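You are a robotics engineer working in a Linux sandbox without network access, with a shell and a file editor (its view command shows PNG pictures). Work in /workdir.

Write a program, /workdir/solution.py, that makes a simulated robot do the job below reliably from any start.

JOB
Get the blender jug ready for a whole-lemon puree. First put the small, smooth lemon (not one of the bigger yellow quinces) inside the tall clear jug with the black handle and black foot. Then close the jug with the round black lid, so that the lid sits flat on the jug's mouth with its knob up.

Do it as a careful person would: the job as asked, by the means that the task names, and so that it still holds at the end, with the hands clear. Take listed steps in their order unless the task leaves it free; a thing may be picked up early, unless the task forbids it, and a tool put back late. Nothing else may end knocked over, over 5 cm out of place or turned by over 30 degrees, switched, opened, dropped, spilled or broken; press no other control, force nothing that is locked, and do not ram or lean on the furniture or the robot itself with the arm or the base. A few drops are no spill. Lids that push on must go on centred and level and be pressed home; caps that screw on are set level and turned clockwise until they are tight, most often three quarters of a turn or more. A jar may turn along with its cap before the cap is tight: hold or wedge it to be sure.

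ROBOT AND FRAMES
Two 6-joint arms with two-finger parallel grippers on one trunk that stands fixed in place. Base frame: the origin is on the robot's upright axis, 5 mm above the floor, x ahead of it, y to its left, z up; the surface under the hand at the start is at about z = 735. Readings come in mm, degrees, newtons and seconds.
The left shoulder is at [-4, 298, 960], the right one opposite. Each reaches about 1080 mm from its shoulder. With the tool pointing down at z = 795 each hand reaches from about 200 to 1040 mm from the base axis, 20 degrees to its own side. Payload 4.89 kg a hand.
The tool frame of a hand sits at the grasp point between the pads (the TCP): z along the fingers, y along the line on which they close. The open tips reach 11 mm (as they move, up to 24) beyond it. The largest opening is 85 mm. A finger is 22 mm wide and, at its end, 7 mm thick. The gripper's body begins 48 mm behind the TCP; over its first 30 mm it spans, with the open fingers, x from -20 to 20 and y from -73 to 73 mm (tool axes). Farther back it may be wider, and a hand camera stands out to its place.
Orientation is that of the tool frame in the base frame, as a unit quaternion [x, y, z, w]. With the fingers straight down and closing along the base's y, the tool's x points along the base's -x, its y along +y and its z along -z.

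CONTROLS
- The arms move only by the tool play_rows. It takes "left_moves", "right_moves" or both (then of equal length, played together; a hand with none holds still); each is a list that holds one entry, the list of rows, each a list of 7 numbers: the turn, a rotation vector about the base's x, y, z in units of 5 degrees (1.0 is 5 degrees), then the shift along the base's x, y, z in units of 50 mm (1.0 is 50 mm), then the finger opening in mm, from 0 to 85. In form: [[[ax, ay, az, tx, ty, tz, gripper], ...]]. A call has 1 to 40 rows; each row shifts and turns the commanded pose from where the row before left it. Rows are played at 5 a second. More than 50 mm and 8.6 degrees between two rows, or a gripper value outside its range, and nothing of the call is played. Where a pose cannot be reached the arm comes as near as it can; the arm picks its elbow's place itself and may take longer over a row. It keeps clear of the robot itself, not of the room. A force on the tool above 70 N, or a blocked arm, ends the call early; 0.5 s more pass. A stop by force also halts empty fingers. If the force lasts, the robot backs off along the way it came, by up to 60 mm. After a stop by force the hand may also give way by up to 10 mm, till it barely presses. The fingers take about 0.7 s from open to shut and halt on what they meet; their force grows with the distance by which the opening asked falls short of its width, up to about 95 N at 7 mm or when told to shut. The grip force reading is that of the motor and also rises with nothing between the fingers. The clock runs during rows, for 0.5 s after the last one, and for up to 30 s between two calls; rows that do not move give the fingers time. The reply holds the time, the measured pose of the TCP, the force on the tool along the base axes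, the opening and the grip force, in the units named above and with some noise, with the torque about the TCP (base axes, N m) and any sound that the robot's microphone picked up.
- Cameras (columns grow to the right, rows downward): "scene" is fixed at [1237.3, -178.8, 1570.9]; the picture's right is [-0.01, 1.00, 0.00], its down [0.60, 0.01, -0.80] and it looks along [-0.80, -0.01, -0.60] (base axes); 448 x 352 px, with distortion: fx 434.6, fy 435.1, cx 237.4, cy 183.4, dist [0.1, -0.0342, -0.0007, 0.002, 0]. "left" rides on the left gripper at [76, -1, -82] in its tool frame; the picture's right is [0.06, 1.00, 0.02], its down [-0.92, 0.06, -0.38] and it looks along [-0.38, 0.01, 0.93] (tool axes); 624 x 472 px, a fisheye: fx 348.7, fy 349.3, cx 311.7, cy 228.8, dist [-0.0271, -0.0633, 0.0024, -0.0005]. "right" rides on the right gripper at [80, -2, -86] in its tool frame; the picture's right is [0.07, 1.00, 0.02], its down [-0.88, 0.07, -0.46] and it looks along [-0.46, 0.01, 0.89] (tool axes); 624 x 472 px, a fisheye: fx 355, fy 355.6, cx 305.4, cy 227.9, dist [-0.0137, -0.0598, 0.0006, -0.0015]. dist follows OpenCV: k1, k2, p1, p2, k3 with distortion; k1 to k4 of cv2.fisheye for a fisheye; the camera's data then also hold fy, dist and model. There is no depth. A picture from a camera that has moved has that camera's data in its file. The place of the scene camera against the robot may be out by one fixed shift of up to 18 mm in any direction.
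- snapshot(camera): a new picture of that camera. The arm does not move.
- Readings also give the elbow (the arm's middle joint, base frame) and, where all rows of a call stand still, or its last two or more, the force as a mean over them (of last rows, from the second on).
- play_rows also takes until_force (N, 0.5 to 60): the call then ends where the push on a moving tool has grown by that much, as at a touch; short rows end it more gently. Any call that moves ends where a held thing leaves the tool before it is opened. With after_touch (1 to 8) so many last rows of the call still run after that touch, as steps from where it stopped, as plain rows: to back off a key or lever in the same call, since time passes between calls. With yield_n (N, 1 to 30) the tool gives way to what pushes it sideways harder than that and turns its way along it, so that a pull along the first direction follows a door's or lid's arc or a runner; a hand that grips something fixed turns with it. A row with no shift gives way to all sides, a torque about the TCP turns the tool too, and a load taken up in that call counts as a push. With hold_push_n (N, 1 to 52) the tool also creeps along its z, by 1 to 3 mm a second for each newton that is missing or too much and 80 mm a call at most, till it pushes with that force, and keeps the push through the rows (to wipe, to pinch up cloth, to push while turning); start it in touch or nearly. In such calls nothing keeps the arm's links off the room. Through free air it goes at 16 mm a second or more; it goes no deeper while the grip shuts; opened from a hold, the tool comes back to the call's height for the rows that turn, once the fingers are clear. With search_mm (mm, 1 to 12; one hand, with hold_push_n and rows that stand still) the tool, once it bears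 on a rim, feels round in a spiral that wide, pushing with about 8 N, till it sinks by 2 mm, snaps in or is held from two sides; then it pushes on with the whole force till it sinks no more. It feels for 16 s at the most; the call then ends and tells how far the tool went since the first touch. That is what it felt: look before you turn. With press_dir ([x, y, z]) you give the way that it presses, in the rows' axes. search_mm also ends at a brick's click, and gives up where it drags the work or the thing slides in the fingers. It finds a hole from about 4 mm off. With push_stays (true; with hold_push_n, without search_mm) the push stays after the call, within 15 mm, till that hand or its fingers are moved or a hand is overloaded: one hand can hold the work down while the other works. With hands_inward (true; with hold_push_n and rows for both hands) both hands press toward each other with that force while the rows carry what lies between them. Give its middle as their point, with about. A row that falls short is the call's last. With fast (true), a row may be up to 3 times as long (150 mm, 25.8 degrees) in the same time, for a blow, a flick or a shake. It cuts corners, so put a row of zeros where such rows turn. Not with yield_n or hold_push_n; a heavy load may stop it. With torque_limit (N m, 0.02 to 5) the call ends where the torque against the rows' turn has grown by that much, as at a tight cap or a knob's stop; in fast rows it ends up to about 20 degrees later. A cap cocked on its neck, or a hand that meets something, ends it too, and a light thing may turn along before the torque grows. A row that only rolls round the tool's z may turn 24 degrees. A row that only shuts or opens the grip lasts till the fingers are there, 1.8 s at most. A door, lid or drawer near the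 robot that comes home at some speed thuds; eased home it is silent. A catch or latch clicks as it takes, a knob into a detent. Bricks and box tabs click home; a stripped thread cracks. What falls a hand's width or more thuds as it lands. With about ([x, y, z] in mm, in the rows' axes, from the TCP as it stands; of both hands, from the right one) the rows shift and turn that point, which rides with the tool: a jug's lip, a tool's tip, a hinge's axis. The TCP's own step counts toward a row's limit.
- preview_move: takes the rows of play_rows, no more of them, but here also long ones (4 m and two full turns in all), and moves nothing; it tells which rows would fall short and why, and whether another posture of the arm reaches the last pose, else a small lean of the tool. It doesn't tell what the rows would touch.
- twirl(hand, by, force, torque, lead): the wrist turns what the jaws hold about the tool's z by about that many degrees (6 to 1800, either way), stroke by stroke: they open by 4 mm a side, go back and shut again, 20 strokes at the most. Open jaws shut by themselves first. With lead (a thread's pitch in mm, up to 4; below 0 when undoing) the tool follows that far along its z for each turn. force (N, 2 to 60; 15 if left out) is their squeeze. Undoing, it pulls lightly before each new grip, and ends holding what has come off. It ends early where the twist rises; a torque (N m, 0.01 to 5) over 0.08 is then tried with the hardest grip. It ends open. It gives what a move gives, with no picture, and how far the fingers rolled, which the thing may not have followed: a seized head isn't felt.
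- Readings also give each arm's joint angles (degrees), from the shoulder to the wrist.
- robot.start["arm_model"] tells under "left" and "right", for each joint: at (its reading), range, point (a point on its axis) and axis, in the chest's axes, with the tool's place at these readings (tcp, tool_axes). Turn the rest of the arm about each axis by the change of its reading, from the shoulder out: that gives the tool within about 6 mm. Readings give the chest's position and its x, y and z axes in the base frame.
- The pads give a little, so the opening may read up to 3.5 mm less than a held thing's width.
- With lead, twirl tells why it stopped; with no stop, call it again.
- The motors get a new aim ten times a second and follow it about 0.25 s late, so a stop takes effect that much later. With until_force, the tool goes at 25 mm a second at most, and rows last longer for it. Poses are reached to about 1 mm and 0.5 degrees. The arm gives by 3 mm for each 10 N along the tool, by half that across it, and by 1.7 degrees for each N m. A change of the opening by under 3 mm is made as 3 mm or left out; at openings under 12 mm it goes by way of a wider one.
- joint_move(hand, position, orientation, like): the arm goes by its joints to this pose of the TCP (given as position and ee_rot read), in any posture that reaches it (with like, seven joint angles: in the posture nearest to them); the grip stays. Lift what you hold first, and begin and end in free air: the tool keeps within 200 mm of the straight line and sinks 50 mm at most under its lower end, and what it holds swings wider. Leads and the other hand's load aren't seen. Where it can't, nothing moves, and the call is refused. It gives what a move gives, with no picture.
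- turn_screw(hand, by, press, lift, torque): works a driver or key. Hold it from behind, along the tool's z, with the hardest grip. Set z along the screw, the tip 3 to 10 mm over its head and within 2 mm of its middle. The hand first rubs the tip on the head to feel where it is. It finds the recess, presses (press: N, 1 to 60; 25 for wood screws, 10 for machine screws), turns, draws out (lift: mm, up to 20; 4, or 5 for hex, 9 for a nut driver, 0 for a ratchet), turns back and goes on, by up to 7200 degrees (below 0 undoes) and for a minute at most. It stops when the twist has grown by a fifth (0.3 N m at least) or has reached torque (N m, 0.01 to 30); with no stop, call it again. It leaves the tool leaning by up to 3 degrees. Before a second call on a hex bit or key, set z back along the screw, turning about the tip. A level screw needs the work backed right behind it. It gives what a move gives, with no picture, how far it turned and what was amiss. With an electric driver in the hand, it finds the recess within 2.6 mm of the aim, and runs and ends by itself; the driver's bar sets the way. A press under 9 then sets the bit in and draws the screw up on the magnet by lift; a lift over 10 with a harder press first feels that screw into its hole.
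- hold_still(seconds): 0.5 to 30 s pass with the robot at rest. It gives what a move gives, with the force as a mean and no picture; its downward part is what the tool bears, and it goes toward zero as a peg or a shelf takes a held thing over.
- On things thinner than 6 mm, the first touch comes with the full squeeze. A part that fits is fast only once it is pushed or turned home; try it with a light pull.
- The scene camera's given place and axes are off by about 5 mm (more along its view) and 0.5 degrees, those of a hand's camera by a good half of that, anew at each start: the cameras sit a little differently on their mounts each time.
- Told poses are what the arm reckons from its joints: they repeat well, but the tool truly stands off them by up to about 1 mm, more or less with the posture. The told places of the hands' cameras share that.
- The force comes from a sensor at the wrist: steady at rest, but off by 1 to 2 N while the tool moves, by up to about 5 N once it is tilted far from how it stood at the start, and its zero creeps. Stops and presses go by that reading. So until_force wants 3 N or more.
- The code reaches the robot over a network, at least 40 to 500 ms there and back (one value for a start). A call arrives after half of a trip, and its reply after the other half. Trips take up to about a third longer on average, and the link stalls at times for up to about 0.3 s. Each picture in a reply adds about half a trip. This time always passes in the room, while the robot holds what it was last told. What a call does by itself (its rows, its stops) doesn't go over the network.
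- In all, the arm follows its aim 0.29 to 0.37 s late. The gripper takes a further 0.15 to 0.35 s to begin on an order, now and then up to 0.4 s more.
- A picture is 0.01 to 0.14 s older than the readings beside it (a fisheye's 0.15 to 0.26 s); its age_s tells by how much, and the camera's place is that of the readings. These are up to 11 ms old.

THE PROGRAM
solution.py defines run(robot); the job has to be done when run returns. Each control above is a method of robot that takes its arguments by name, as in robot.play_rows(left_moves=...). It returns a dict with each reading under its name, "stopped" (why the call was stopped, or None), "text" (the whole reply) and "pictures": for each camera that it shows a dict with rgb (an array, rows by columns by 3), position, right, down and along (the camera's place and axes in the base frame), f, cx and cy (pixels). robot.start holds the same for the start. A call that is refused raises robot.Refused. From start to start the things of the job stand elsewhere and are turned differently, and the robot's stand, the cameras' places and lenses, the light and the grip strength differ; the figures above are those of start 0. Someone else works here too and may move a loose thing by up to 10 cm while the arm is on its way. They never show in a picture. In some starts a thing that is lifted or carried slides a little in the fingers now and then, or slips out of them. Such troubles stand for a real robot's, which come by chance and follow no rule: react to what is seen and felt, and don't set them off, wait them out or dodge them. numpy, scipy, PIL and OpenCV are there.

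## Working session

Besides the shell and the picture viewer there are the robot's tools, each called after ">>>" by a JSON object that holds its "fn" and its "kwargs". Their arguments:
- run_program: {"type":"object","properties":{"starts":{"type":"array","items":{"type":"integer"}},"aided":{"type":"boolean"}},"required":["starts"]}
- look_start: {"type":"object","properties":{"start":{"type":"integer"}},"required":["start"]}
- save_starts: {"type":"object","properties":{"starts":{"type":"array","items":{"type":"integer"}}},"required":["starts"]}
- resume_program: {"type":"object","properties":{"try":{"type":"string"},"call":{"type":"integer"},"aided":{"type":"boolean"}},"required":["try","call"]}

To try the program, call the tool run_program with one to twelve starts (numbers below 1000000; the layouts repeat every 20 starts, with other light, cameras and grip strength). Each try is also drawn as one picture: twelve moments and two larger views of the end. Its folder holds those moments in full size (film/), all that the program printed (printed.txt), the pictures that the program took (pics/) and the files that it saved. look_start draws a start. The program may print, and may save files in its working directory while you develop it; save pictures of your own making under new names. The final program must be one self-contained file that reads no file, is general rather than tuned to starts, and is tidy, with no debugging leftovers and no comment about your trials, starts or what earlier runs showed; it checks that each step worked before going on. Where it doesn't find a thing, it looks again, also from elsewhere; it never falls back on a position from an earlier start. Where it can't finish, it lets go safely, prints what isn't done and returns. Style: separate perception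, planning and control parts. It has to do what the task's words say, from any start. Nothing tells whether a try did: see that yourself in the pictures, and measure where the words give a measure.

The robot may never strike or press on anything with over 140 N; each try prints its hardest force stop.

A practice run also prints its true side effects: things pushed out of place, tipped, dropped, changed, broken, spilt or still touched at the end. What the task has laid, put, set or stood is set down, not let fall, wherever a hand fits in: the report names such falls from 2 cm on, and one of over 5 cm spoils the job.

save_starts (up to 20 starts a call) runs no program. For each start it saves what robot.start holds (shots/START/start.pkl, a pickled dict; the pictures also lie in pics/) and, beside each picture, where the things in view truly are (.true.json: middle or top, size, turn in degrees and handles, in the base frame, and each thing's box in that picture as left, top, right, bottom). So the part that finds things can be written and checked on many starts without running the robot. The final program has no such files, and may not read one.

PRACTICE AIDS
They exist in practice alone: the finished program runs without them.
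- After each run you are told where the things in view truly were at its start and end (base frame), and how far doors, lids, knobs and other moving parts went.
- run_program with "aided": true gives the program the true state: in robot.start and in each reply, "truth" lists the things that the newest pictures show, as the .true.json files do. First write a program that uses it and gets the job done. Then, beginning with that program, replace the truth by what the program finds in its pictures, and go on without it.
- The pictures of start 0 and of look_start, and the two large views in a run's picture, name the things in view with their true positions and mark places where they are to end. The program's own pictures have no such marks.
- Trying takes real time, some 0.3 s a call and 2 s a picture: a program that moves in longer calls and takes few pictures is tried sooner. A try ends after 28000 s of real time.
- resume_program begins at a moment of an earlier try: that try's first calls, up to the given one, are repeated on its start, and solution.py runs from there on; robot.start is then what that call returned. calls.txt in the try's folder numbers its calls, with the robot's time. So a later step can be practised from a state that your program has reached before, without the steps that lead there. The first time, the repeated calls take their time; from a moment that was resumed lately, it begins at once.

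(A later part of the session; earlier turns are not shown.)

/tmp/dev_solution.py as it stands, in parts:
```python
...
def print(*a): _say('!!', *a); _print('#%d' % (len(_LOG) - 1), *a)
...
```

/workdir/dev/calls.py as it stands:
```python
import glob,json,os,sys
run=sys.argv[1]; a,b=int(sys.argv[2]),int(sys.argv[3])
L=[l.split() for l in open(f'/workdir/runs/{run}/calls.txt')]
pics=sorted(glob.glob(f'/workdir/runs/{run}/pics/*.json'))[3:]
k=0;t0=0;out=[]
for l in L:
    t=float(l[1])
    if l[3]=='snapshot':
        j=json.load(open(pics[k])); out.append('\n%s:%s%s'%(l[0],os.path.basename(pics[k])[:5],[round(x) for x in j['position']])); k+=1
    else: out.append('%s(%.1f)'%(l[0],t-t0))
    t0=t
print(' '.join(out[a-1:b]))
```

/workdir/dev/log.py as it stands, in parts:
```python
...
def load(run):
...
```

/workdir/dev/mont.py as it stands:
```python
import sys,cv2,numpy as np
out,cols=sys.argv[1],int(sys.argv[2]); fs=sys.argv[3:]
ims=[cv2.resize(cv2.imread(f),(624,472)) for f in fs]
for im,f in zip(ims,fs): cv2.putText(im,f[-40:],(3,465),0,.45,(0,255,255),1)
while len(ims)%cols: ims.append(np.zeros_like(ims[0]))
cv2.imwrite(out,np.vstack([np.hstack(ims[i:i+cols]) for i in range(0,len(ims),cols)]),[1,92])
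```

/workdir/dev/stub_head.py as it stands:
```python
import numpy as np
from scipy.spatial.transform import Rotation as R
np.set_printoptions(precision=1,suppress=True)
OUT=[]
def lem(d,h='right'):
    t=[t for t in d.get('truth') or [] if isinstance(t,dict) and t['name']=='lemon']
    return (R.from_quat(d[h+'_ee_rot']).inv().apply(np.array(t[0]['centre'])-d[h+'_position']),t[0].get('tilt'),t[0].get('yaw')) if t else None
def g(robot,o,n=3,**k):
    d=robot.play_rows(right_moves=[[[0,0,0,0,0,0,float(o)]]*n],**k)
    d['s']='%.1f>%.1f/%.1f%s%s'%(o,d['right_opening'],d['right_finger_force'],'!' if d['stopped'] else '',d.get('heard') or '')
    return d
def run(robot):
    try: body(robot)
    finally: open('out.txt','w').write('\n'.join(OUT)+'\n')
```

View /tmp/ends.png

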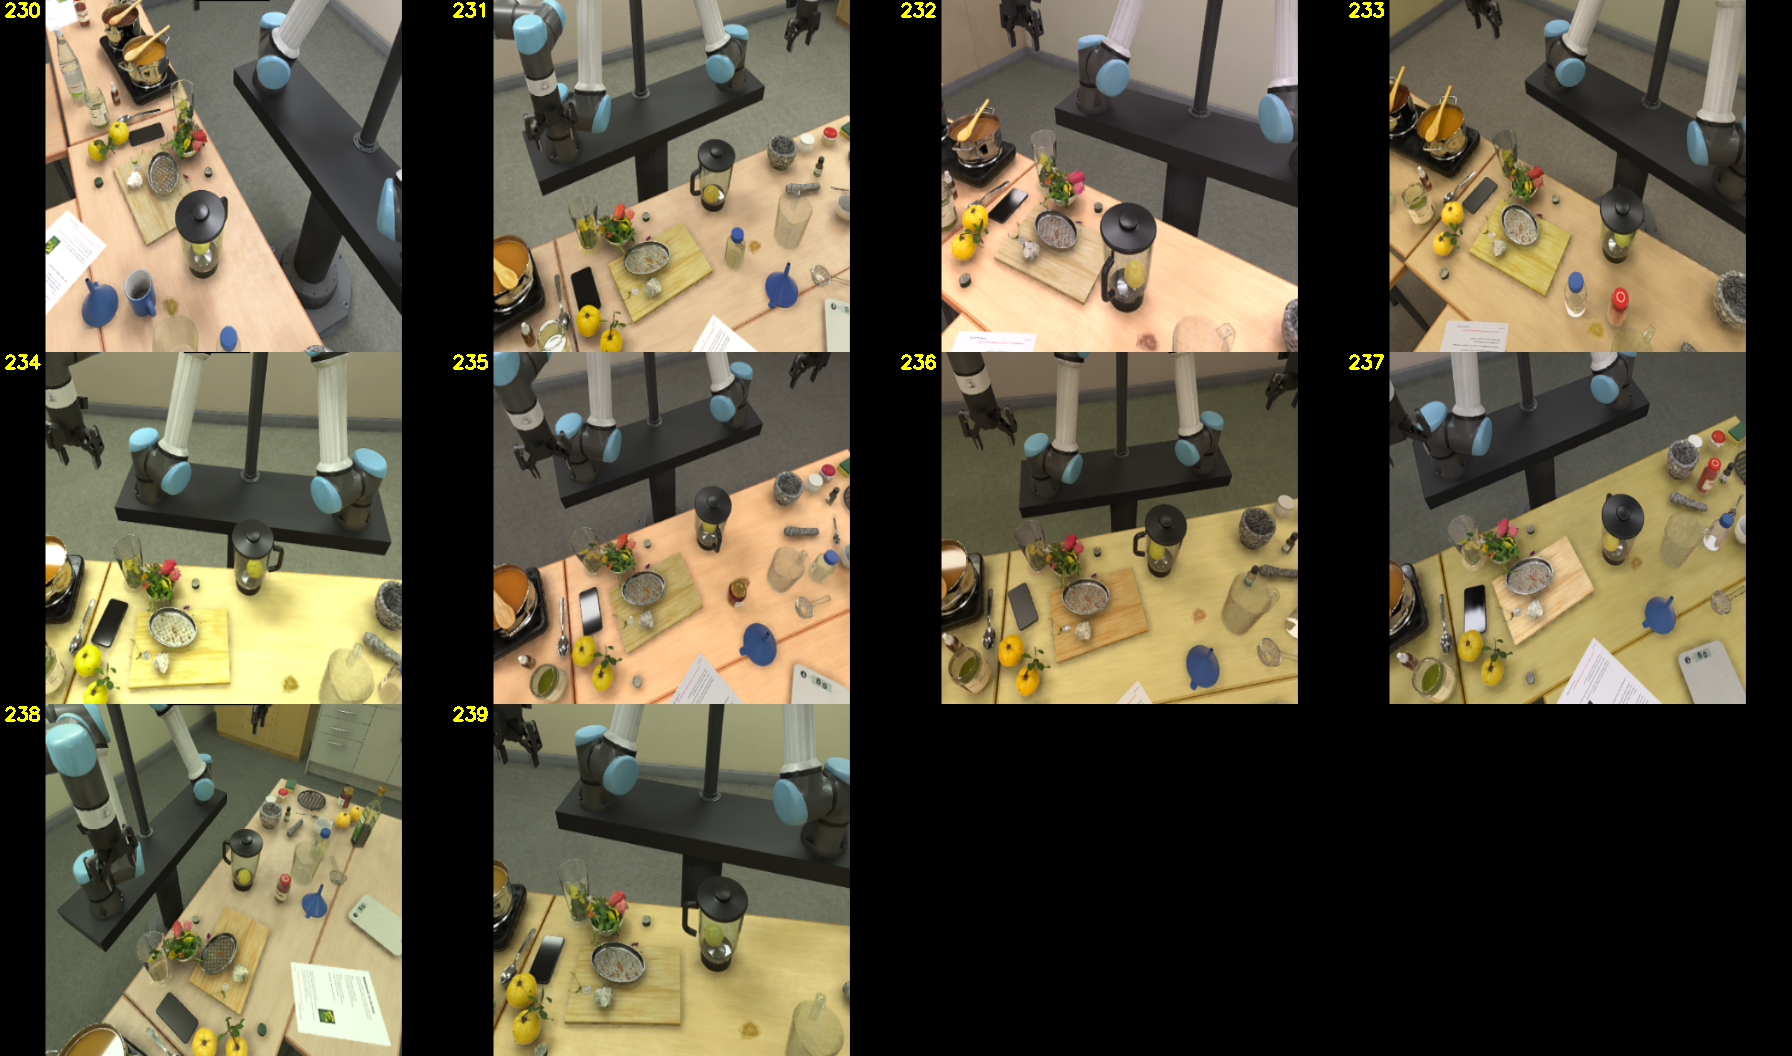

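>>> {"fn": "run_program", "kwargs": {"starts": [240,241,242,243,244,245,246,247,248,249]}}

```text
start 240: the program ran to its end; ended at 184 s after 87 calls; force stops 0; side effects: none; picture: runs/054_start240/film.png
truly, at the start (base frame, mm): lemon middle [665.0, -492.0, 767.0], turned -96.0 degrees; blender jug middle [466.0, -4.0, 845.0], turned -96.0 degrees; blender lid middle [393.0, 223.0, 756.0], turned -179.0 degrees; lid middle [695.0, 121.0, 1016.0], turned 66.0 degrees; jar lid middle [564.0, 335.0, 856.0], turned -56.0 degrees; evening primrose flower middle [382.0, -349.0, 808.0], turned -95.0 degrees; pink rose middle [355.0, -311.0, 810.0], turned -97.0 degrees; mallow flower middle [414.0, -336.0, 796.0], turned -97.0 degrees; olive oil bottle middle [695.0, 121.0, 879.0], turned 66.0 degrees; red rose middle [332.0, -346.0, 813.0], turned -96.0 degrees
truly, at the end (base frame, mm): lemon middle [471.0, -1.0, 797.0], turned 27.0 degrees; blender jug middle [465.0, -4.0, 845.0], turned -96.0 degrees; blender lid middle [468.0, 22.0, 962.0], turned 166.0 degrees; open primrose flower middle [329.0, -495.0, 828.0], turned -96.0 degrees; mixing beaker middle [325.0, -490.0, 827.0], turned -159.0 degrees; peppermint sprig middle [318.0, -486.0, 814.0], turned -96.0 degrees; jar lid middle [564.0, 335.0, 856.0], turned -56.0 degrees; evening primrose flower middle [382.0, -349.0, 808.0], turned -95.0 degrees; red rose middle [332.0, -346.0, 813.0], turned -96.0 degrees; mortar middle [414.0, 517.0, 780.0], turned -90.0 degrees; pink rose middle [355.0, -311.0, 810.0], turned -97.0 degrees; white yarrow sprig middle [345.0, -414.0, 784.0], turned -94.0 degrees; rosebud sprig middle [392.0, -415.0, 783.0], turned -94.0 degrees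; marigold sprig middle [372.0, -413.0, 781.0], turned -95.0 degrees; lemon balm sprig middle [410.0, -384.0, 783.0], turned -95.0 degrees; rosemary sprig middle [396.0, -411.0, 775.0], turned -95.0 degrees
truly, parts that move: lid safety pin slides from 0 (shut) to 5 (open) mm: -0 at the start, -0 to -0 on the way, -0 at the end; spray button slides from 0 (shut) to 5 (open) mm: -0 at the start, -0 to -0 on the way, -0 at the end
Done: the lemon is in the jug and the lid sits flat on its mouth.

start 241: the program ran to its end; ended at 259 s after 129 calls; force stops 0; side effects: none; picture: runs/054_start241/film.png
truly, at the start (base frame, mm): lemon middle [983.0, -331.0, 759.0], turned -93.0 degrees; blender jug middle [904.0, 205.0, 834.0], turned 178.0 degrees; blender lid middle [668.0, 297.0, 748.0], turned 174.0 degrees
truly, at the end (base frame, mm): lemon middle [954.0, 193.0, 788.0], turned 122.0 degrees; blender jug middle [904.0, 205.0, 834.0], turned 178.0 degrees; blender lid middle [929.0, 203.0, 949.0], turned 178.0 degrees; soap dispenser pump middle [703.0, 492.0, 882.0], slid to -0.0 (shut 0.0, open 13.0)
truly, parts that move: soap dispenser pump slides from 0 (shut) to 13 (open) mm: -0 at the start, -0 to -0 on the way, -0 at the end; lid safety pin slides from 0 (shut) to 5 (open) mm: -0 at the start, -0 to 3.9 on the way, 3.9 at the end; spray button slides from 0 (shut) to 5 (open) mm: -0 at the start, -0 to -0 on the way, -0 at the end
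Trouble: the lid has moved.
Done: the lemon is in the jug and the lid sits flat on its mouth.

start 242: the program ran to its end; ended at 164 s after 87 calls; force stops 0; side effects: none; picture: runs/054_start242/film.png
truly, at the start (base frame, mm): lemon middle [723.0, -491.0, 785.0], turned -94.0 degrees; blender jug middle [528.0, 10.0, 862.0], turned 173.0 degrees; blender lid middle [411.0, 326.0, 774.0], turned -61.0 degrees; body lotion pump bottle pump middle [756.0, 110.0, 957.0], slid to -0.0 (shut 0.0, open 13.0); pink rose middle [406.0, -326.0, 828.0], turned -94.0 degrees; mallow flower middle [466.0, -348.0, 813.0], turned -94.0 degrees; evening primrose flower middle [435.0, -363.0, 826.0], turned -92.0 degrees; red rose middle [385.0, -362.0, 831.0], turned -94.0 degrees; mint sprig middle [473.0, -358.0, 794.0], turned -95.0 degrees; short yarrow sprig middle [399.0, -351.0, 791.0], turned -94.0 degrees; thyme sprig middle [490.0, -394.0, 790.0], turned -93.0 degrees; oval grater middle [571.0, -324.0, 775.0], turned -106.0 degrees; rose petal middle [487.0, -282.0, 760.0], turned -94.0 degrees; clover sprig middle [401.0, -369.0, 785.0], turned -94.0 degrees; lemon balm sprig middle [465.0, -396.0, 800.0], turned -93.0 degrees
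truly, at the end (base frame, mm): lemon middle [545.0, 31.0, 814.0], turned -27.0 degrees; blender jug middle [528.0, 10.0, 862.0], turned 173.0 degrees; blender lid middle [556.0, 7.0, 979.0], turned -84.0 degrees; open primrose flower middle [390.0, -511.0, 845.0], turned -94.0 degrees; mixing beaker middle [386.0, -506.0, 844.0], turned -156.0 degrees; peppermint sprig middle [378.0, -503.0, 832.0], turned -94.0 degrees; red rose middle [385.0, -362.0, 831.0], turned -94.0 degrees; evening primrose flower middle [435.0, -363.0, 826.0], turned -92.0 degrees; pink rose middle [406.0, -326.0, 828.0], turned -94.0 degrees; mortar middle [433.0, 514.0, 799.0], turned -102.0 degrees; white yarrow sprig middle [401.0, -429.0, 802.0], turned -91.0 degrees; bunch of leaves middle [386.0, -506.0, 783.0], turned -94.0 degrees; pink yarrow sprig middle [382.0, -410.0, 792.0], turned -94.0 degrees; marigold sprig middle [428.0, -427.0, 798.0], turned -92.0 degrees; rosebud sprig middle [448.0, -428.0, 801.0], turned -91.0 degrees; lemon balm sprig middle [465.0, -396.0, 800.0], turned -93.0 degrees
truly, parts that move: body lotion pump bottle pump slides from 0 (shut) to 13 (open) mm: -0 at the start, -0 to -0 on the way, -0 at the end; lid safety pin slides from 0 (shut) to 5 (open) mm: -0 at the start, -0 to -0 on the way, -0 at the end
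Done: the lemon is in the jug and the lid sits flat on its mouth.

start 243: the program ran to its end; ended at 223 s after 118 calls; force stops 0; side effects: none; picture: runs/054_start243/film.png
truly, at the start (base frame, mm): lemon middle [681.0, -338.0, 741.0], turned -93.0 degrees; blender jug middle [479.0, 75.0, 809.0], turned -93.0 degrees; blender lid middle [491.0, 273.0, 732.0], turned -165.0 degrees; evening primrose flower middle [426.0, -231.0, 777.0], turned -91.0 degrees; pink rose middle [401.0, -198.0, 781.0], turned -93.0 degrees; red rose middle [383.0, -231.0, 783.0], turned -93.0 degrees; open primrose flower middle [389.0, -361.0, 794.0], turned -93.0 degrees; lemon balm sprig middle [453.0, -259.0, 755.0], turned -92.0 degrees; thyme sprig middle [475.0, -256.0, 746.0], turned -92.0 degrees; mint sprig middle [459.0, -225.0, 751.0], turned -93.0 degrees; short yarrow sprig middle [395.0, -220.0, 747.0], turned -93.0 degrees; rosemary sprig middle [442.0, -283.0, 748.0], turned -92.0 degrees; rosebud sprig middle [438.0, -287.0, 755.0], turned -91.0 degrees; mixing beaker middle [385.0, -357.0, 793.0], turned -155.0 degrees; peppermint sprig middle [379.0, -353.0, 783.0], turned -93.0 degrees; white yarrow sprig middle [398.0, -289.0, 756.0], turned -90.0 degrees
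truly, at the end (base frame, mm): lemon middle [461.0, 113.0, 767.0], turned 12.0 degrees; blender jug middle [478.0, 75.0, 809.0], turned -93.0 degrees; blender lid middle [480.0, 98.0, 912.0], turned 137.0 degrees; wooden spoon middle [408.0, -662.0, 869.0], turned 26.0 degrees; open primrose flower middle [389.0, -361.0, 794.0], turned -93.0 degrees; wide cooking pot middle [435.0, -639.0, 819.0], turned -93.0 degrees; mixing beaker middle [385.0, -357.0, 793.0], turned -155.0 degrees; peppermint sprig middle [379.0, -353.0, 783.0], turned -93.0 degrees; mortar middle [465.0, 514.0, 760.0], turned -83.0 degrees; jar lid middle [420.0, 633.0, 759.0], turned -113.0 degrees; screw cap middle [648.0, 516.0, 828.0], turned -70.0 degrees; lid middle [491.0, 679.0, 786.0], turned -36.0 degrees; spray button middle [599.0, -608.0, 804.0], slid to -0.0 (shut 0.0, open 5.0); salve jar middle [420.0, 633.0, 737.0], turned -113.0 degrees; red rose middle [383.0, -231.0, 783.0], turned -93.0 degrees; white yarrow sprig middle [398.0, -289.0, 756.0], turned -90.0 degrees
truly, parts that move: spray button slides from 0 (shut) to 5 (open) mm: -0 at the start, -0 to -0 on the way, -0 at the end; lid safety pin slides from 0 (shut) to 5 (open) mm: -0 at the start, -0 to -0 on the way, -0 at the end
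Trouble: the lid has moved.
Done: the lemon is in the jug and the lid sits flat on its mouth.

start 244: the program ran to its end; ended at 229 s after 118 calls; force stops 0; side effects: none; picture: runs/054_start244/film.png
truly, at the start (base frame, mm): lemon middle [790.0, -366.0, 856.0], turned -90.0 degrees; blender jug middle [513.0, 110.0, 934.0], turned -2.0 degrees; blender lid middle [459.0, 385.0, 845.0], turned 179.0 degrees; pink rose middle [463.0, -221.0, 901.0], turned -90.0 degrees; red rose middle [444.0, -259.0, 904.0], turned -90.0 degrees; evening primrose flower middle [494.0, -256.0, 897.0], turned -89.0 degrees
truly, at the end (base frame, mm): lemon middle [508.0, 95.0, 885.0], turned 60.0 degrees; blender jug middle [514.0, 110.0, 934.0], turned -2.0 degrees; blender lid middle [488.0, 111.0, 1051.0], turned 144.0 degrees; open primrose flower middle [458.0, -407.0, 917.0], turned -90.0 degrees; mixing beaker middle [454.0, -403.0, 916.0], turned -152.0 degrees; peppermint sprig middle [446.0, -399.0, 903.0], turned -90.0 degrees; wooden spoon middle [496.0, -749.0, 1001.0], turned 28.0 degrees; mortar middle [452.0, 606.0, 874.0], turned -100.0 degrees; red rose middle [444.0, -259.0, 904.0], turned -90.0 degrees
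truly, parts that move: body lotion pump bottle pump slides from 0 (shut) to 14 (open) mm: -0 at the start, -0 to -0 on the way, -0 at the end; spray button slides from 0 (shut) to 5 (open) mm: -0 at the start, -0 to -0 on the way, -0 at the end; lid safety pin slides from 0 (shut) to 5 (open) mm: -0 at the start, -0 to -0 on the way, -0 at the end
Trouble: the lid has moved.
Done: the lemon is in the jug and the lid sits flat on its mouth.

start 245: the program ran to its end; ended at 179 s after 87 calls; force stops 0; side effects: none; picture: runs/054_start245/film.png
truly, at the start (base frame, mm): lemon middle [781.0, -448.0, 767.0], turned -91.0 degrees; blender jug middle [541.0, 14.0, 844.0], turned -91.0 degrees; blender lid middle [467.0, 221.0, 756.0], turned 57.0 degrees; jar lid middle [639.0, 307.0, 856.0], turned 144.0 degrees; pink rose middle [460.0, -298.0, 810.0], turned -91.0 degrees; evening primrose flower middle [490.0, -333.0, 807.0], turned -89.0 degrees; red rose middle [440.0, -335.0, 812.0], turned -91.0 degrees; mallow flower middle [520.0, -319.0, 795.0], turned -90.0 degrees; short yarrow sprig middle [454.0, -323.0, 773.0], turned -91.0 degrees; mint sprig middle [528.0, -327.0, 776.0], turned -93.0 degrees; clover sprig middle [457.0, -341.0, 766.0], turned -91.0 degrees; thyme sprig middle [546.0, -362.0, 771.0], turned -90.0 degrees; pink yarrow sprig middle [440.0, -383.0, 774.0], turned -91.0 degrees; lemon balm sprig middle [521.0, -366.0, 782.0], turned -90.0 degrees
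truly, at the end (base frame, mm): lemon middle [560.0, 22.0, 795.0], turned -6.0 degrees; blender jug middle [541.0, 14.0, 844.0], turned -91.0 degrees; blender lid middle [542.0, 41.0, 960.0], turned 49.0 degrees; open primrose flower middle [451.0, -482.0, 827.0], turned -91.0 degrees; peppermint sprig middle [439.0, -474.0, 813.0], turned -91.0 degrees; mixing beaker middle [447.0, -478.0, 826.0], turned -154.0 degrees; red rose middle [440.0, -335.0, 812.0], turned -91.0 degrees; mortar middle [459.0, 524.0, 780.0], turned -59.0 degrees; evening primrose flower middle [490.0, -333.0, 807.0], turned -89.0 degrees; pink rose middle [460.0, -298.0, 810.0], turned -91.0 degrees; white yarrow sprig middle [459.0, -400.0, 783.0], turned -89.0 degrees; pink yarrow sprig middle [440.0, -383.0, 774.0], turned -91.0 degrees; marigold sprig middle [485.0, -398.0, 780.0], turned -90.0 degrees; rosebud sprig middle [505.0, -397.0, 782.0], turned -88.0 degrees; mallow flower middle [520.0, -319.0, 795.0], turned -90.0 degrees; rosemary sprig middle [509.0, -393.0, 774.0], turned -90.0 degrees
truly, parts that move: spray button slides from 0 (shut) to 5 (open) mm: -0 at the start, -0 to -0 on the way, -0 at the end; lid safety pin slides from 0 (shut) to 5 (open) mm: -0 at the start, -0 to -0 on the way, -0 at the end
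Done: the lemon is in the jug and the lid sits flat on its mouth.

start 246: the program ran to its end; ended at 163 s after 87 calls; force stops 0; side effects: none; picture: runs/054_start246/film.png
truly, at the start (base frame, mm): lemon middle [684.0, -425.0, 805.0], turned -95.0 degrees; blender jug middle [484.0, 92.0, 880.0], turned 156.0 degrees; blender lid middle [466.0, 347.0, 794.0], turned 25.0 degrees
truly, at the end (base frame, mm): lemon middle [484.0, 88.0, 833.0], turned -14.0 degrees; blender jug middle [484.0, 92.0, 880.0], turned 156.0 degrees; blender lid middle [507.0, 81.0, 992.0], turned -2.0 degrees; open primrose flower middle [363.0, -439.0, 864.0], turned -94.0 degrees; mixing beaker middle [359.0, -434.0, 862.0], turned -157.0 degrees; peppermint sprig middle [352.0, -431.0, 850.0], turned -94.0 degrees; wooden spoon middle [373.0, -770.0, 944.0], turned 24.0 degrees; mortar middle [470.0, 541.0, 822.0], turned -115.0 degrees; red rose middle [361.0, -296.0, 851.0], turned -94.0 degrees; bunch of leaves middle [359.0, -434.0, 803.0], turned -94.0 degrees; evening primrose flower middle [409.0, -297.0, 844.0], turned -93.0 degrees; white yarrow sprig middle [375.0, -360.0, 821.0], turned -93.0 degrees; marigold sprig middle [401.0, -359.0, 818.0], turned -93.0 degrees; rosebud sprig middle [420.0, -360.0, 820.0], turned -92.0 degrees; pink rose middle [382.0, -261.0, 848.0], turned -95.0 degrees; rosemary sprig middle [424.0, -356.0, 813.0], turned -93.0 degrees
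truly, parts that move: lid safety pin slides from 0 (shut) to 5 (open) mm: -0 at the start, -0 to -0 on the way, -0 at the end; spray button slides from 0 (shut) to 6 (open) mm: -0 at the start, -0 to -0 on the way, -0 at the end
Done: the lemon is in the jug and the lid sits flat on its mouth.

start 247: the program ran to its end; ended at 255 s after 131 calls; force stops 0; side effects: none; picture: runs/054_start247/film.png
truly, at the start (base frame, mm): lemon middle [680.0, -399.0, 707.0], turned -92.0 degrees; blender jug middle [464.0, 53.0, 778.0], turned -5.0 degrees; blender lid middle [383.0, 275.0, 697.0], turned -17.0 degrees; lid middle [676.0, 85.0, 939.0], turned -138.0 degrees; olive oil bottle middle [676.0, 85.0, 812.0], turned -138.0 degrees; pink rose middle [388.0, -258.0, 747.0], turned -92.0 degrees; evening primrose flower middle [415.0, -291.0, 744.0], turned -90.0 degrees; red rose middle [370.0, -292.0, 749.0], turned -92.0 degrees; mint sprig middle [450.0, -286.0, 716.0], turned -93.0 degrees; oval grater middle [538.0, -253.0, 698.0], turned -104.0 degrees; thyme sprig middle [466.0, -318.0, 711.0], turned -91.0 degrees; lemon balm sprig middle [443.0, -321.0, 721.0], turned -91.0 degrees; short yarrow sprig middle [382.0, -281.0, 713.0], turned -92.0 degrees; crumpled tissue middle [640.0, -272.0, 707.0]; clover sprig middle [385.0, -297.0, 707.0], turned -92.0 degrees; rosemary sprig middle [432.0, -346.0, 714.0], turned -90.0 degrees
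truly, at the end (base frame, mm): lemon middle [420.0, 63.0, 732.0], turned -2.0 degrees; blender jug middle [464.0, 50.0, 778.0], turned -1.0 degrees; blender lid middle [441.0, 48.0, 884.0], turned 4.0 degrees; open primrose flower middle [378.0, -427.0, 762.0], turned -92.0 degrees; mixing beaker middle [374.0, -423.0, 761.0], turned -154.0 degrees; peppermint sprig middle [367.0, -419.0, 750.0], turned -92.0 degrees; wooden spoon middle [401.0, -738.0, 831.0], turned 26.0 degrees; mortar middle [403.0, 459.0, 720.0], turned -87.0 degrees; bunch of leaves middle [374.0, -423.0, 705.0], turned -92.0 degrees; jar lid middle [436.0, 606.0, 721.0], turned -79.0 degrees; red rose middle [370.0, -292.0, 749.0], turned -92.0 degrees; lid middle [503.0, 647.0, 747.0], turned -108.0 degrees; evening primrose flower middle [415.0, -291.0, 744.0], turned -90.0 degrees; wide cooking pot middle [429.0, -714.0, 784.0], turned -92.0 degrees; white yarrow sprig middle [386.0, -352.0, 722.0], turned -90.0 degrees; marigold sprig middle [410.0, -350.0, 720.0], turned -90.0 degrees
truly, parts that move: spray button slides from 0 (shut) to 5 (open) mm: -0 at the start, -0 to -0 on the way, -0 at the end; lid safety pin slides from 0 (shut) to 5 (open) mm: -0 at the start, -0 to -0 on the way, -0 at the end
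Trouble: the lid has moved.
Trouble: the jug has moved.
Done: the lemon is in the jug and the lid sits flat on its mouth.

start 248: the program ran to its end; ended at 233 s after 119 calls; force stops 0; side effects: none; picture: runs/054_start248/film.png
truly, at the start (base frame, mm): lemon middle [795.0, -258.0, 739.0], turned -86.0 degrees; blender jug middle [566.0, 184.0, 808.0], turned -16.0 degrees; blender lid middle [516.0, 370.0, 730.0], turned 138.0 degrees; measuring jug middle [727.0, 420.0, 787.0], turned 73.0 degrees; screw cap middle [778.0, 603.0, 833.0], turned -94.0 degrees; pink rose middle [498.0, -150.0, 779.0], turned -86.0 degrees; red rose middle [484.0, -184.0, 781.0], turned -86.0 degrees; lid middle [876.0, 689.0, 983.0], turned -86.0 degrees; evening primrose flower middle [527.0, -179.0, 776.0], turned -85.0 degrees; mallow flower middle [553.0, -163.0, 765.0], turned -85.0 degrees; mug middle [785.0, 253.0, 757.0], turned 112.0 degrees
truly, at the end (base frame, mm): lemon middle [520.0, 188.0, 766.0], turned 11.0 degrees; blender jug middle [566.0, 184.0, 808.0], turned -16.0 degrees; blender lid middle [542.0, 189.0, 911.0], turned 116.0 degrees; wooden spoon middle [558.0, -613.0, 866.0], turned 32.0 degrees; mortar middle [454.0, 554.0, 754.0], turned -99.0 degrees; open primrose flower middle [505.0, -314.0, 793.0], turned -86.0 degrees; wide cooking pot middle [583.0, -587.0, 818.0], turned -86.0 degrees; mixing beaker middle [501.0, -310.0, 792.0], turned -148.0 degrees; peppermint sprig middle [493.0, -308.0, 781.0], turned -86.0 degrees; jar lid middle [407.0, 698.0, 756.0], turned -103.0 degrees; left heat knob middle [481.0, -670.0, 739.0], turned to 0.0 degrees (shut 0.0, open 130.0); salve jar middle [407.0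, 698.0, 735.0], turned -103.0 degrees
truly, parts that move: left heat knob turns from 0 (shut) to 130 (open) degrees: 0 at the start, 0 to 0 on the way, 0 at the end; spray button slides from 0 (shut) to 5 (open) mm: -0 at the start, -0 to -0 on the way, -0 at the end
Trouble: the lid has moved.
Done: the lemon is in the jug and the lid sits flat on its mouth.

start 249: the program ran to its end; ended at 158 s after 87 calls; force stops 0; side effects: none; picture: runs/054_start249/film.png
truly, at the start (base frame, mm): lemon middle [755.0, -425.0, 828.0], turned -90.0 degrees; blender jug middle [478.0, 61.0, 903.0], turned 24.0 degrees; blender lid middle [482.0, 315.0, 817.0], turned 12.0 degrees
truly, at the end (base frame, mm): lemon middle [469.0, 30.0, 856.0], turned 52.0 degrees; blender jug middle [478.0, 61.0, 903.0], turned 25.0 degrees; blender lid middle [455.0, 49.0, 1015.0], turned -22.0 degrees; open primrose flower middle [437.0, -467.0, 886.0], turned -90.0 degrees; mixing beaker middle [432.0, -463.0, 885.0], turned -152.0 degrees; peppermint sprig middle [425.0, -459.0, 873.0], turned -90.0 degrees; mortar middle [451.0, 527.0, 846.0], turned -143.0 degrees; red rose middle [422.0, -325.0, 874.0], turned -90.0 degrees; screw cap middle [682.0, 461.0, 948.0], turned -135.0 degrees; evening primrose flower middle [470.0, -322.0, 867.0], turned -88.0 degrees; pink rose middle [440.0, -288.0, 872.0], turned -90.0 degrees; wooden spoon middle [475.0, -795.0, 970.0], turned 29.0 degrees; white yarrow sprig middle [442.0, -387.0, 844.0], turned -87.0 degrees; jar lid middle [398.0, 653.0, 848.0], turned -62.0 degrees; pink yarrow sprig middle [423.0, -371.0, 835.0], turned -90.0 degrees; marigold sprig middle [467.0, -384.0, 841.0], turned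 -88.0 degrees
truly, parts that move: spray button slides from 0 (shut) to 5 (open) mm: -0 at the start, -0 to -0 on the way, -0 at the end
Done: the lemon is in the jug and the lid sits flat on its mouth.
```

```bash
cd /workdir; python - <<'E'
import cv2,glob,numpy as np
ims=[]
for n in range(240,250):
    f=sorted(glob.glob(f'/workdir/runs/054_start{n}/film/*.png'))[-1]
    im=cv2.resize(cv2.imread(f),(448,352)); cv2.putText(im,str(n),(4,16),0,.6,(0,255,255),2); ims.append(im)
ims+= [np.zeros_like(ims[0])]*2
cv2.imwrite('/tmp/ends.png',np.vstack([np.hstack(ims[i:i+4]) for i in (0,4,8)]))
E
cd dev; python calls.py 054_start247 84 131; echo; echo 232; python calls.py 053_start232 60 76; python calls.py 053_start232 96 114; echo; echo 238; python calls.py 053_start238 60 78
```

```text
84:106_l[338, 278, 1106] 85(4.0) 
86:109_l[382, 54, 1107] 87(2.1) 
88:111_l[431, 105, 1106] 89(5.0) 
90:113_r[316, -284, 1143] 91(2.0) 92(4.1) 
93:117_l[342, 274, 814] 94(1.6) 95(2.5) 96(1.5) 
97:122_l[345, 273, 772] 98(2.0) 99(1.9) 100(1.8) 
101:126_l[346, 274, 801] 102(3.5) 
103:128_r[316, -284, 1143] 104(4.2) 105(2.2) 
106:132_r[257, -203, 1234] 107(3.1) 
108:134_r[537, -261, 1236] 109(3.5) 
110:136_r[440, -3, 1105] 111(2.2) 
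112:139_r[385, 42, 1104] 113(6.0) 
114:141_r[316, -292, 1144] 115(4.2) 
116:143_r[317, -292, 1144] 
117:144_l[362, 114, 998] 118(1.8) 119(2.1) 120(2.5) 121(1.4) 122(2.7) 123(1.6) 124(1.5) 125(2.4) 
126:155_l[348, 70, 1106] 127(2.1) 
128:157_l[409, 132, 1106] 129(2.5) 130(3.6) 131(2.7)

232
60(4.1) 
61:076_l[423, 248, 848] 62(1.4) 63(2.4) 64(1.3) 
65:081_l[425, 250, 805] 66(1.8) 67(1.7) 68(1.7) 
69:086_l[424, 247, 834] 70(1.4) 71(1.3) 72(2.3) 73(1.7) 74(3.6) 
75:093_l[336, 517, 1189] 76(2.7)

96:117_l[566, 7, 1095] 97(1.9) 
98:120_l[607, 65, 1094] 99(5.1) 
100:122_r[504, -333, 1129] 101(1.7) 102(4.1) 
103:126_l[419, 247, 847] 104(1.4) 105(2.3) 106(1.3) 
107:130_l[420, 247, 804] 108(1.8) 109(1.7) 110(1.6) 
111:135_l[419, 246, 831] 112(2.0) 113(1.3) 114(2.1)

238
60(4.1) 
61:079_l[513, 272, 918] 62(1.4) 63(2.6) 64(1.3) 
65:083_l[515, 272, 872] 66(2.0) 67(1.7) 68(1.6) 69(1.3) 70(1.4) 71(2.3) 72(1.7) 73(4.6) 
74:094_l[336, 517, 1345] 75(2.8) 
76:097_l[576, 396, 1344] 77(2.7) 
78:099_l[496, 167, 1344]
```

View /tmp/ends.png

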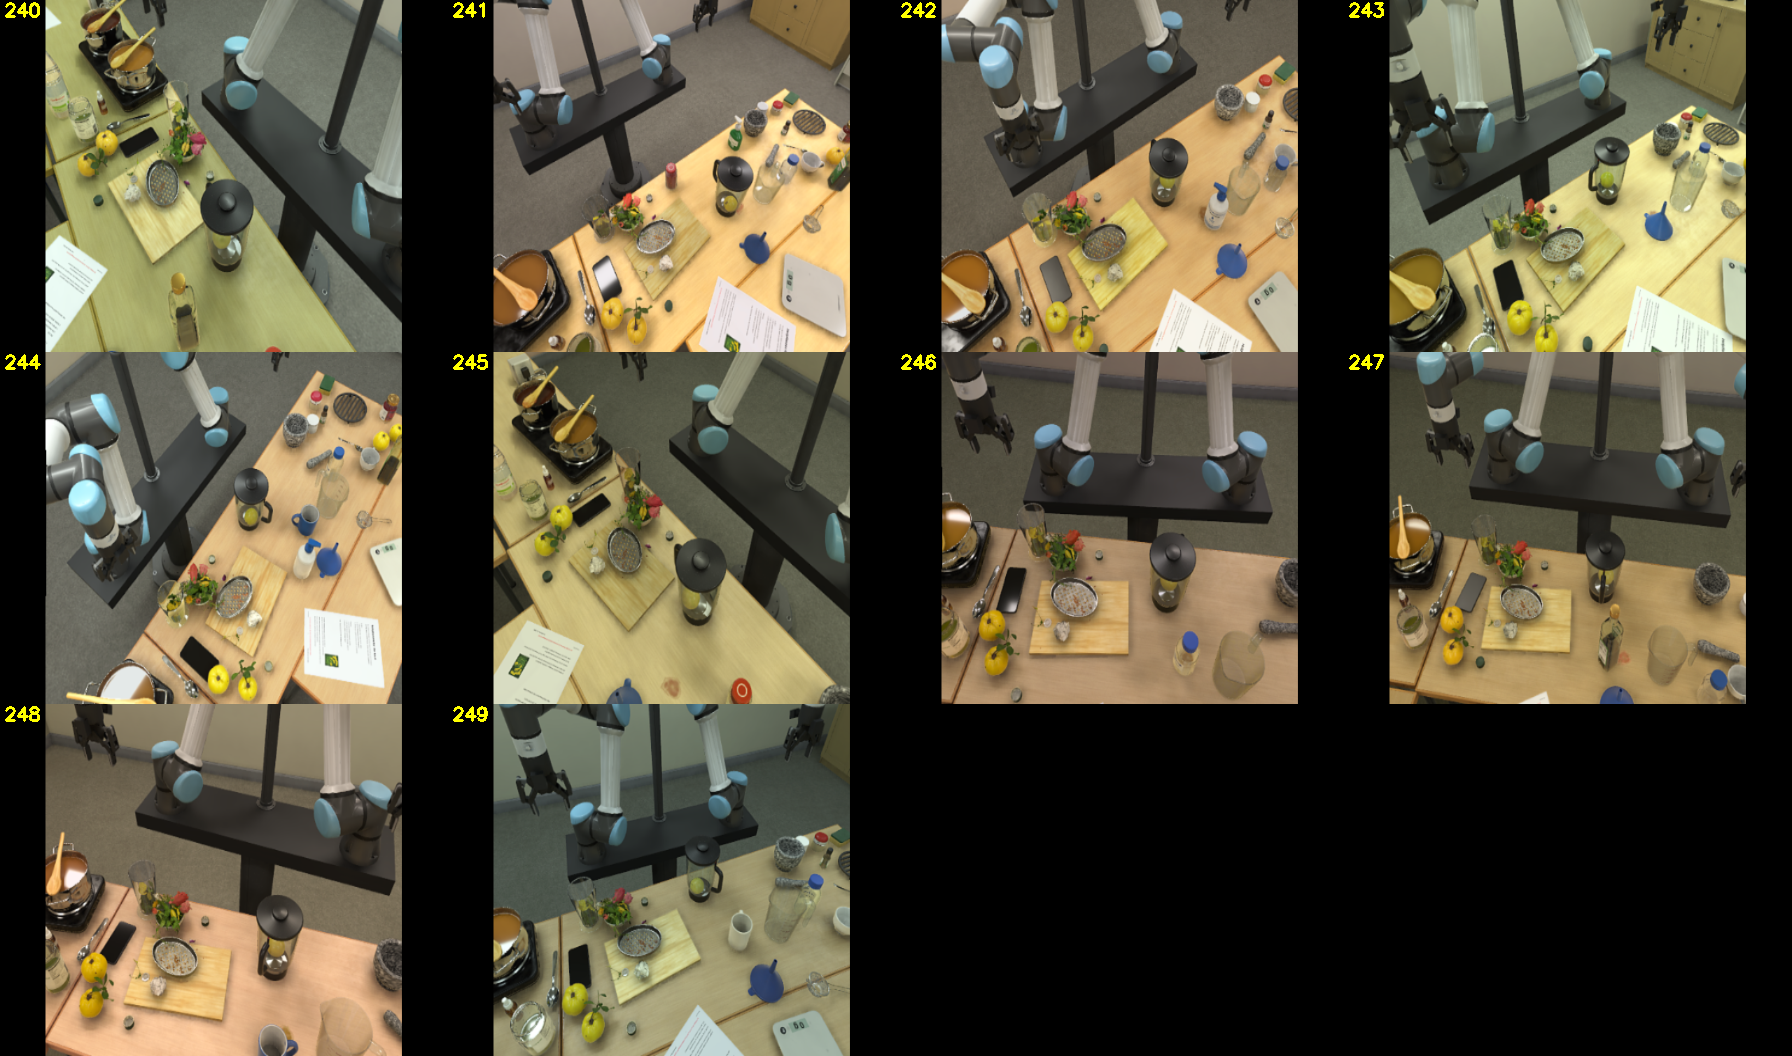

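```bash
cd /workdir/dev && P=../runs/054_start247/pics; python mont.py /tmp/m1.png 3 $P/113_right.png $P/128_right.png $P/143_right.png $P/117_left.png $P/122_left.png $P/126_left.png; python calls.py 054_start247 56 68; python - <<'E'
import json,numpy as np
for n in ('111_left','117_left','122_left','126_left','144_left'):
    j=json.load(open(f'/workdir/runs/054_start247/pics/{n}.json')); print(n,j['position'],np.round(j['right'],2),np.round(j['along'],2))
E
```

```text
56:072_l[431, 103, 1107] 57(5.2) 
58:075_r[317, -286, 1143] 59(2.0) 60(4.2) 
61:079_l[303, 295, 852] 62(2.0) 63(1.9) 64(4.0) 
65:084_l[341, 514, 1237] 66(2.9) 
67:086_l[581, 394, 1236] 68(2.9)
111_left [430.7, 105.1, 1106.2] [ 0.65  0.76 -0.06] [ 0.23 -0.28 -0.93]
117_left [341.7, 274.2, 814.2] [ 0.93  0.37 -0.07] [ 0.21 -0.67 -0.72]
122_left [345.0, 273.3, 772.4] [ 0.93  0.37 -0.07] [ 0.21 -0.67 -0.72]
126_left [345.6, 273.7, 800.6] [ 0.93  0.37 -0.07] [ 0.21 -0.67 -0.72]
144_left [362.5, 113.7, 997.8] [ 0.67  0.74 -0.07] [ 0.45 -0.48 -0.76]
```

View /tmp/m1.png

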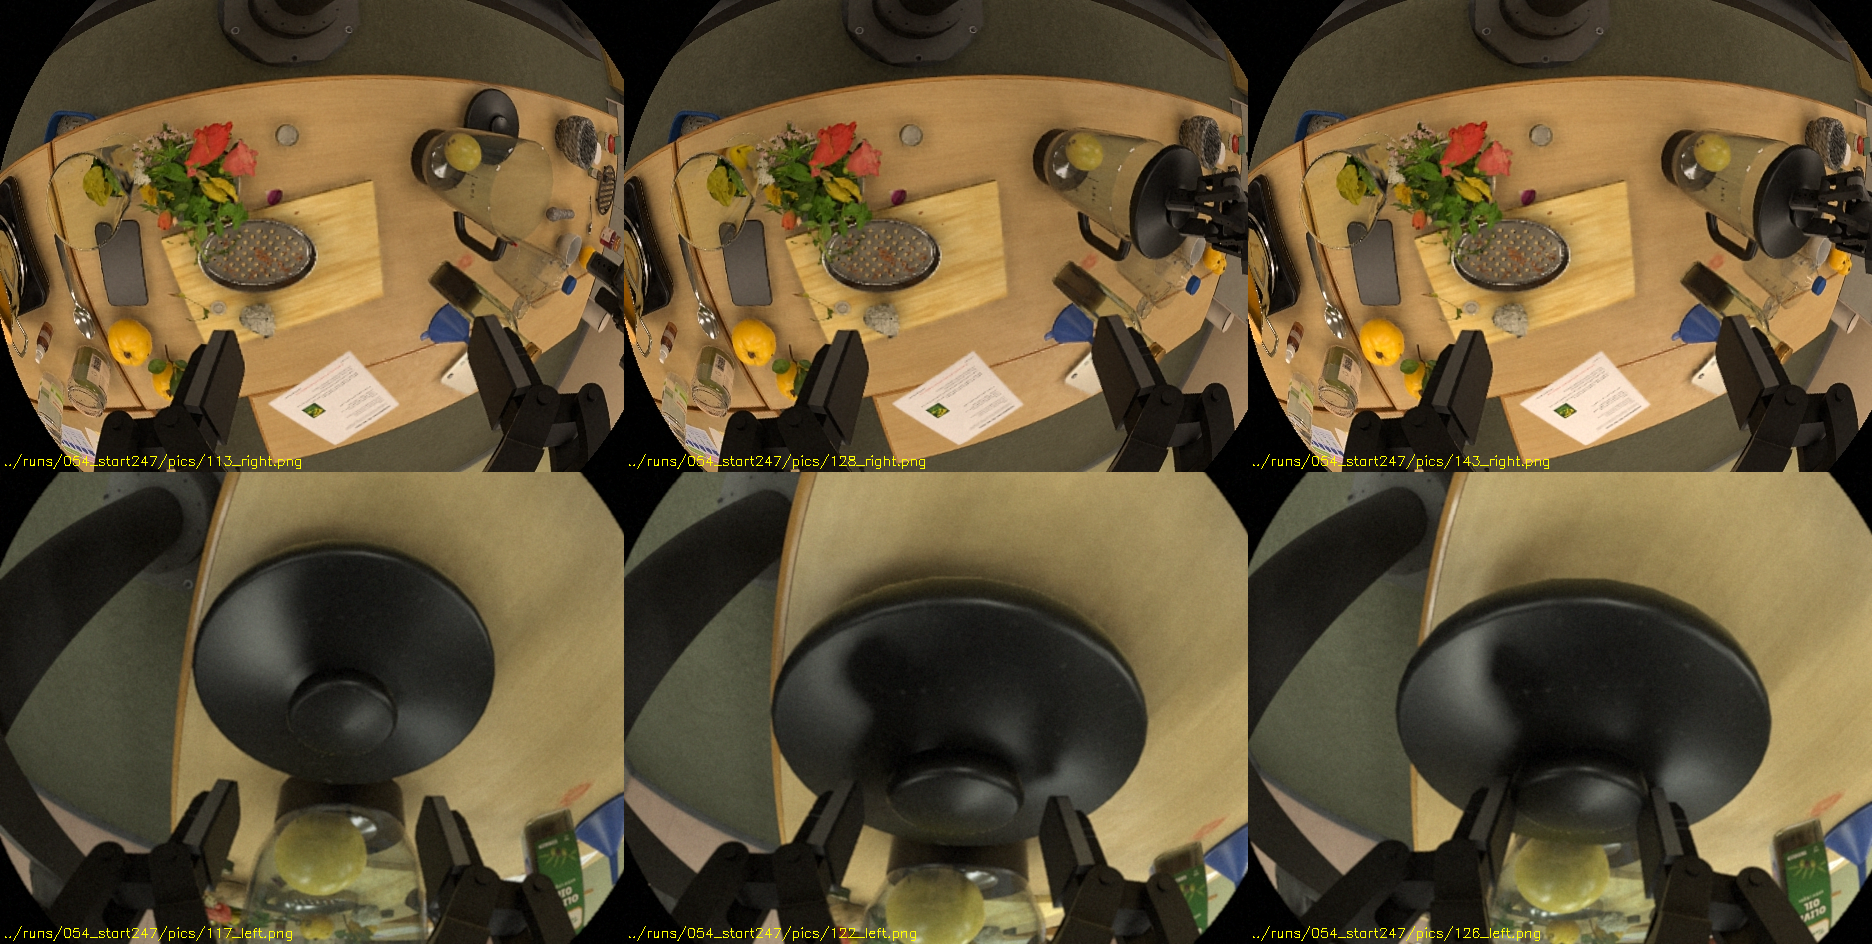

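```bash
cd /workdir && cat > dev/body_r.py <<'E'
def things(d):
    return [(t['name'][8:],t['centre'],t.get('tilt'),t.get('yaw'),t.get('size')) for t in d.get('truth') or [] if isinstance(t,dict) and t['name'] in ('blender lid','blender jug')]
def body(robot):
    s=dict(robot.start)
    def show():
        s.update(robot.snapshot(camera='scene')); print(s['left_position'],s['left_contact_force'],things(s))
    show()
    for k in range(6):
        s.update(robot.play_rows(left_moves=[[[0,0,0,0,0,0.8,0]]])); show()
E
cat dev/stub_head.py dev/body_r.py > solution.py
```

```text
(no output)
```

>>> {"fn": "resume_program", "kwargs": {"try": "054_start247", "call": 101, "aided": true}}

```text
start 247: the program ran to its end; ended at 206 s after 13 calls; force stops 0; side effects: blender lid is still touched; picture: runs/055_start247/film.png
truly, at the start (base frame, mm): lemon middle [680.0, -399.0, 707.0], turned -92.0 degrees; blender jug middle [464.0, 53.0, 778.0], turned -5.0 degrees; blender lid middle [383.0, 275.0, 697.0], turned -17.0 degrees; lid middle [676.0, 85.0, 939.0], turned -138.0 degrees; olive oil bottle middle [676.0, 85.0, 812.0], turned -138.0 degrees; pink rose middle [388.0, -258.0, 747.0], turned -92.0 degrees; evening primrose flower middle [415.0, -291.0, 744.0], turned -90.0 degrees; red rose middle [370.0, -292.0, 749.0], turned -92.0 degrees; mint sprig middle [450.0, -286.0, 716.0], turned -93.0 degrees; oval grater middle [538.0, -253.0, 698.0], turned -104.0 degrees; thyme sprig middle [466.0, -318.0, 711.0], turned -91.0 degrees; lemon balm sprig middle [443.0, -321.0, 721.0], turned -91.0 degrees; short yarrow sprig middle [382.0, -281.0, 713.0], turned -92.0 degrees; crumpled tissue middle [640.0, -272.0, 707.0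]; clover sprig middle [385.0, -297.0, 707.0], turned -92.0 degrees; rosemary sprig middle [432.0, -346.0, 714.0], turned -90.0 degrees
truly, at the end (base frame, mm): lemon middle [420.0, 63.0, 732.0], turned -2.0 degrees; blender jug middle [464.0, 50.0, 778.0], turned -1.0 degrees; blender lid middle [387.0, 176.0, 965.0], turned -21.0 degrees; lid middle [676.0, 85.0, 939.0], turned -138.0 degrees; pink rose middle [388.0, -258.0, 747.0], turned -92.0 degrees; red rose middle [370.0, -292.0, 749.0], turned -92.0 degrees; evening primrose flower middle [415.0, -291.0, 744.0], turned -90.0 degrees; wilted primrose flower middle [417.0, -355.0, 728.0], turned -101.0 degrees; short yarrow sprig middle [382.0, -281.0, 713.0], turned -92.0 degrees; open primrose flower middle [378.0, -427.0, 762.0], turned -92.0 degrees; mint sprig middle [450.0, -286.0, 716.0], turned -93.0 degrees; pink yarrow sprig middle [369.0, -336.0, 714.0], turned -92.0 degrees; white yarrow sprig middle [386.0, -352.0, 722.0], turned -90.0 degrees; thyme sprig middle [466.0, -318.0, 711.0], turned -91.0 degrees; lemon balm sprig middle [443.0, -321.0, 721.0], turned -91.0 degrees; peppermint sprig middle [367.0, -419.0, 750.0], turned -92.0 degrees
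truly, parts that move: spray button slides from 0 (shut) to 5 (open) mm: -0 at the start, -0 to -0 on the way, -0 at the end
[387.6, 175.3, 754.2] [-0.5, -0.2, -0.6] [('jug', [464.0, 53.0, 778.0], 0, -5.0, [184.0, 132.0, 199.0]), ('lid', [387.0, 176.0, 725.0], 0, -21.0, [143.0, 140.0, 38.0])]
[388.0, 175.7, 794.5] [-0.4, -0.3, -0.2] [('jug', [464.0, 53.0, 778.0], 0, -5.0, [184.0, 132.0, 199.0]), ('lid', [388.0, 176.0, 765.0], 0, -21.0, [143.0, 140.0, 38.0])]
[387.7, 175.8, 834.5] [-0.6, -0.3, -0.7] [('jug', [464.0, 52.0, 778.0], 0, -4.0, [184.0, 132.0, 199.0]), ('lid', [387.0, 176.0, 805.0], 0, -21.0, [143.0, 140.0, 38.0])]
[387.7, 176.4, 874.7] [-1.0, 0.8, -0.6] [('jug', [464.0, 51.0, 778.0], 0, -3.0, [184.0, 132.0, 199.0]), ('lid', [387.0, 177.0, 845.0], 0, -21.0, [143.0, 140.0, 38.0])]
[387.8, 175.6, 914.1] [-0.3, 0.0, -0.6] [('jug', [464.0, 50.0, 778.0], 0, -1.0, [184.0, 132.0, 199.0]), ('lid', [387.0, 176.0, 885.0], 0, -21.0, [143.0, 140.0, 38.0])]
[387.6, 175.7, 955.0] [-0.8, -0.6, -0.2] [('jug', [464.0, 50.0, 778.0], 0, -1.0, [184.0, 132.0, 199.0]), ('lid', [387.0, 177.0, 925.0], 0, -21.0, [143.0, 140.0, 38.0])]
[387.3, 175.6, 995.0] [-0.7, -0.4, -0.5] [('jug', [464.0, 50.0, 778.0], 0, -1.0, [184.0, 132.0, 199.0]), ('lid', [387.0, 176.0, 965.0], 0, -21.0, [143.0, 140.0, 38.0])]
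```

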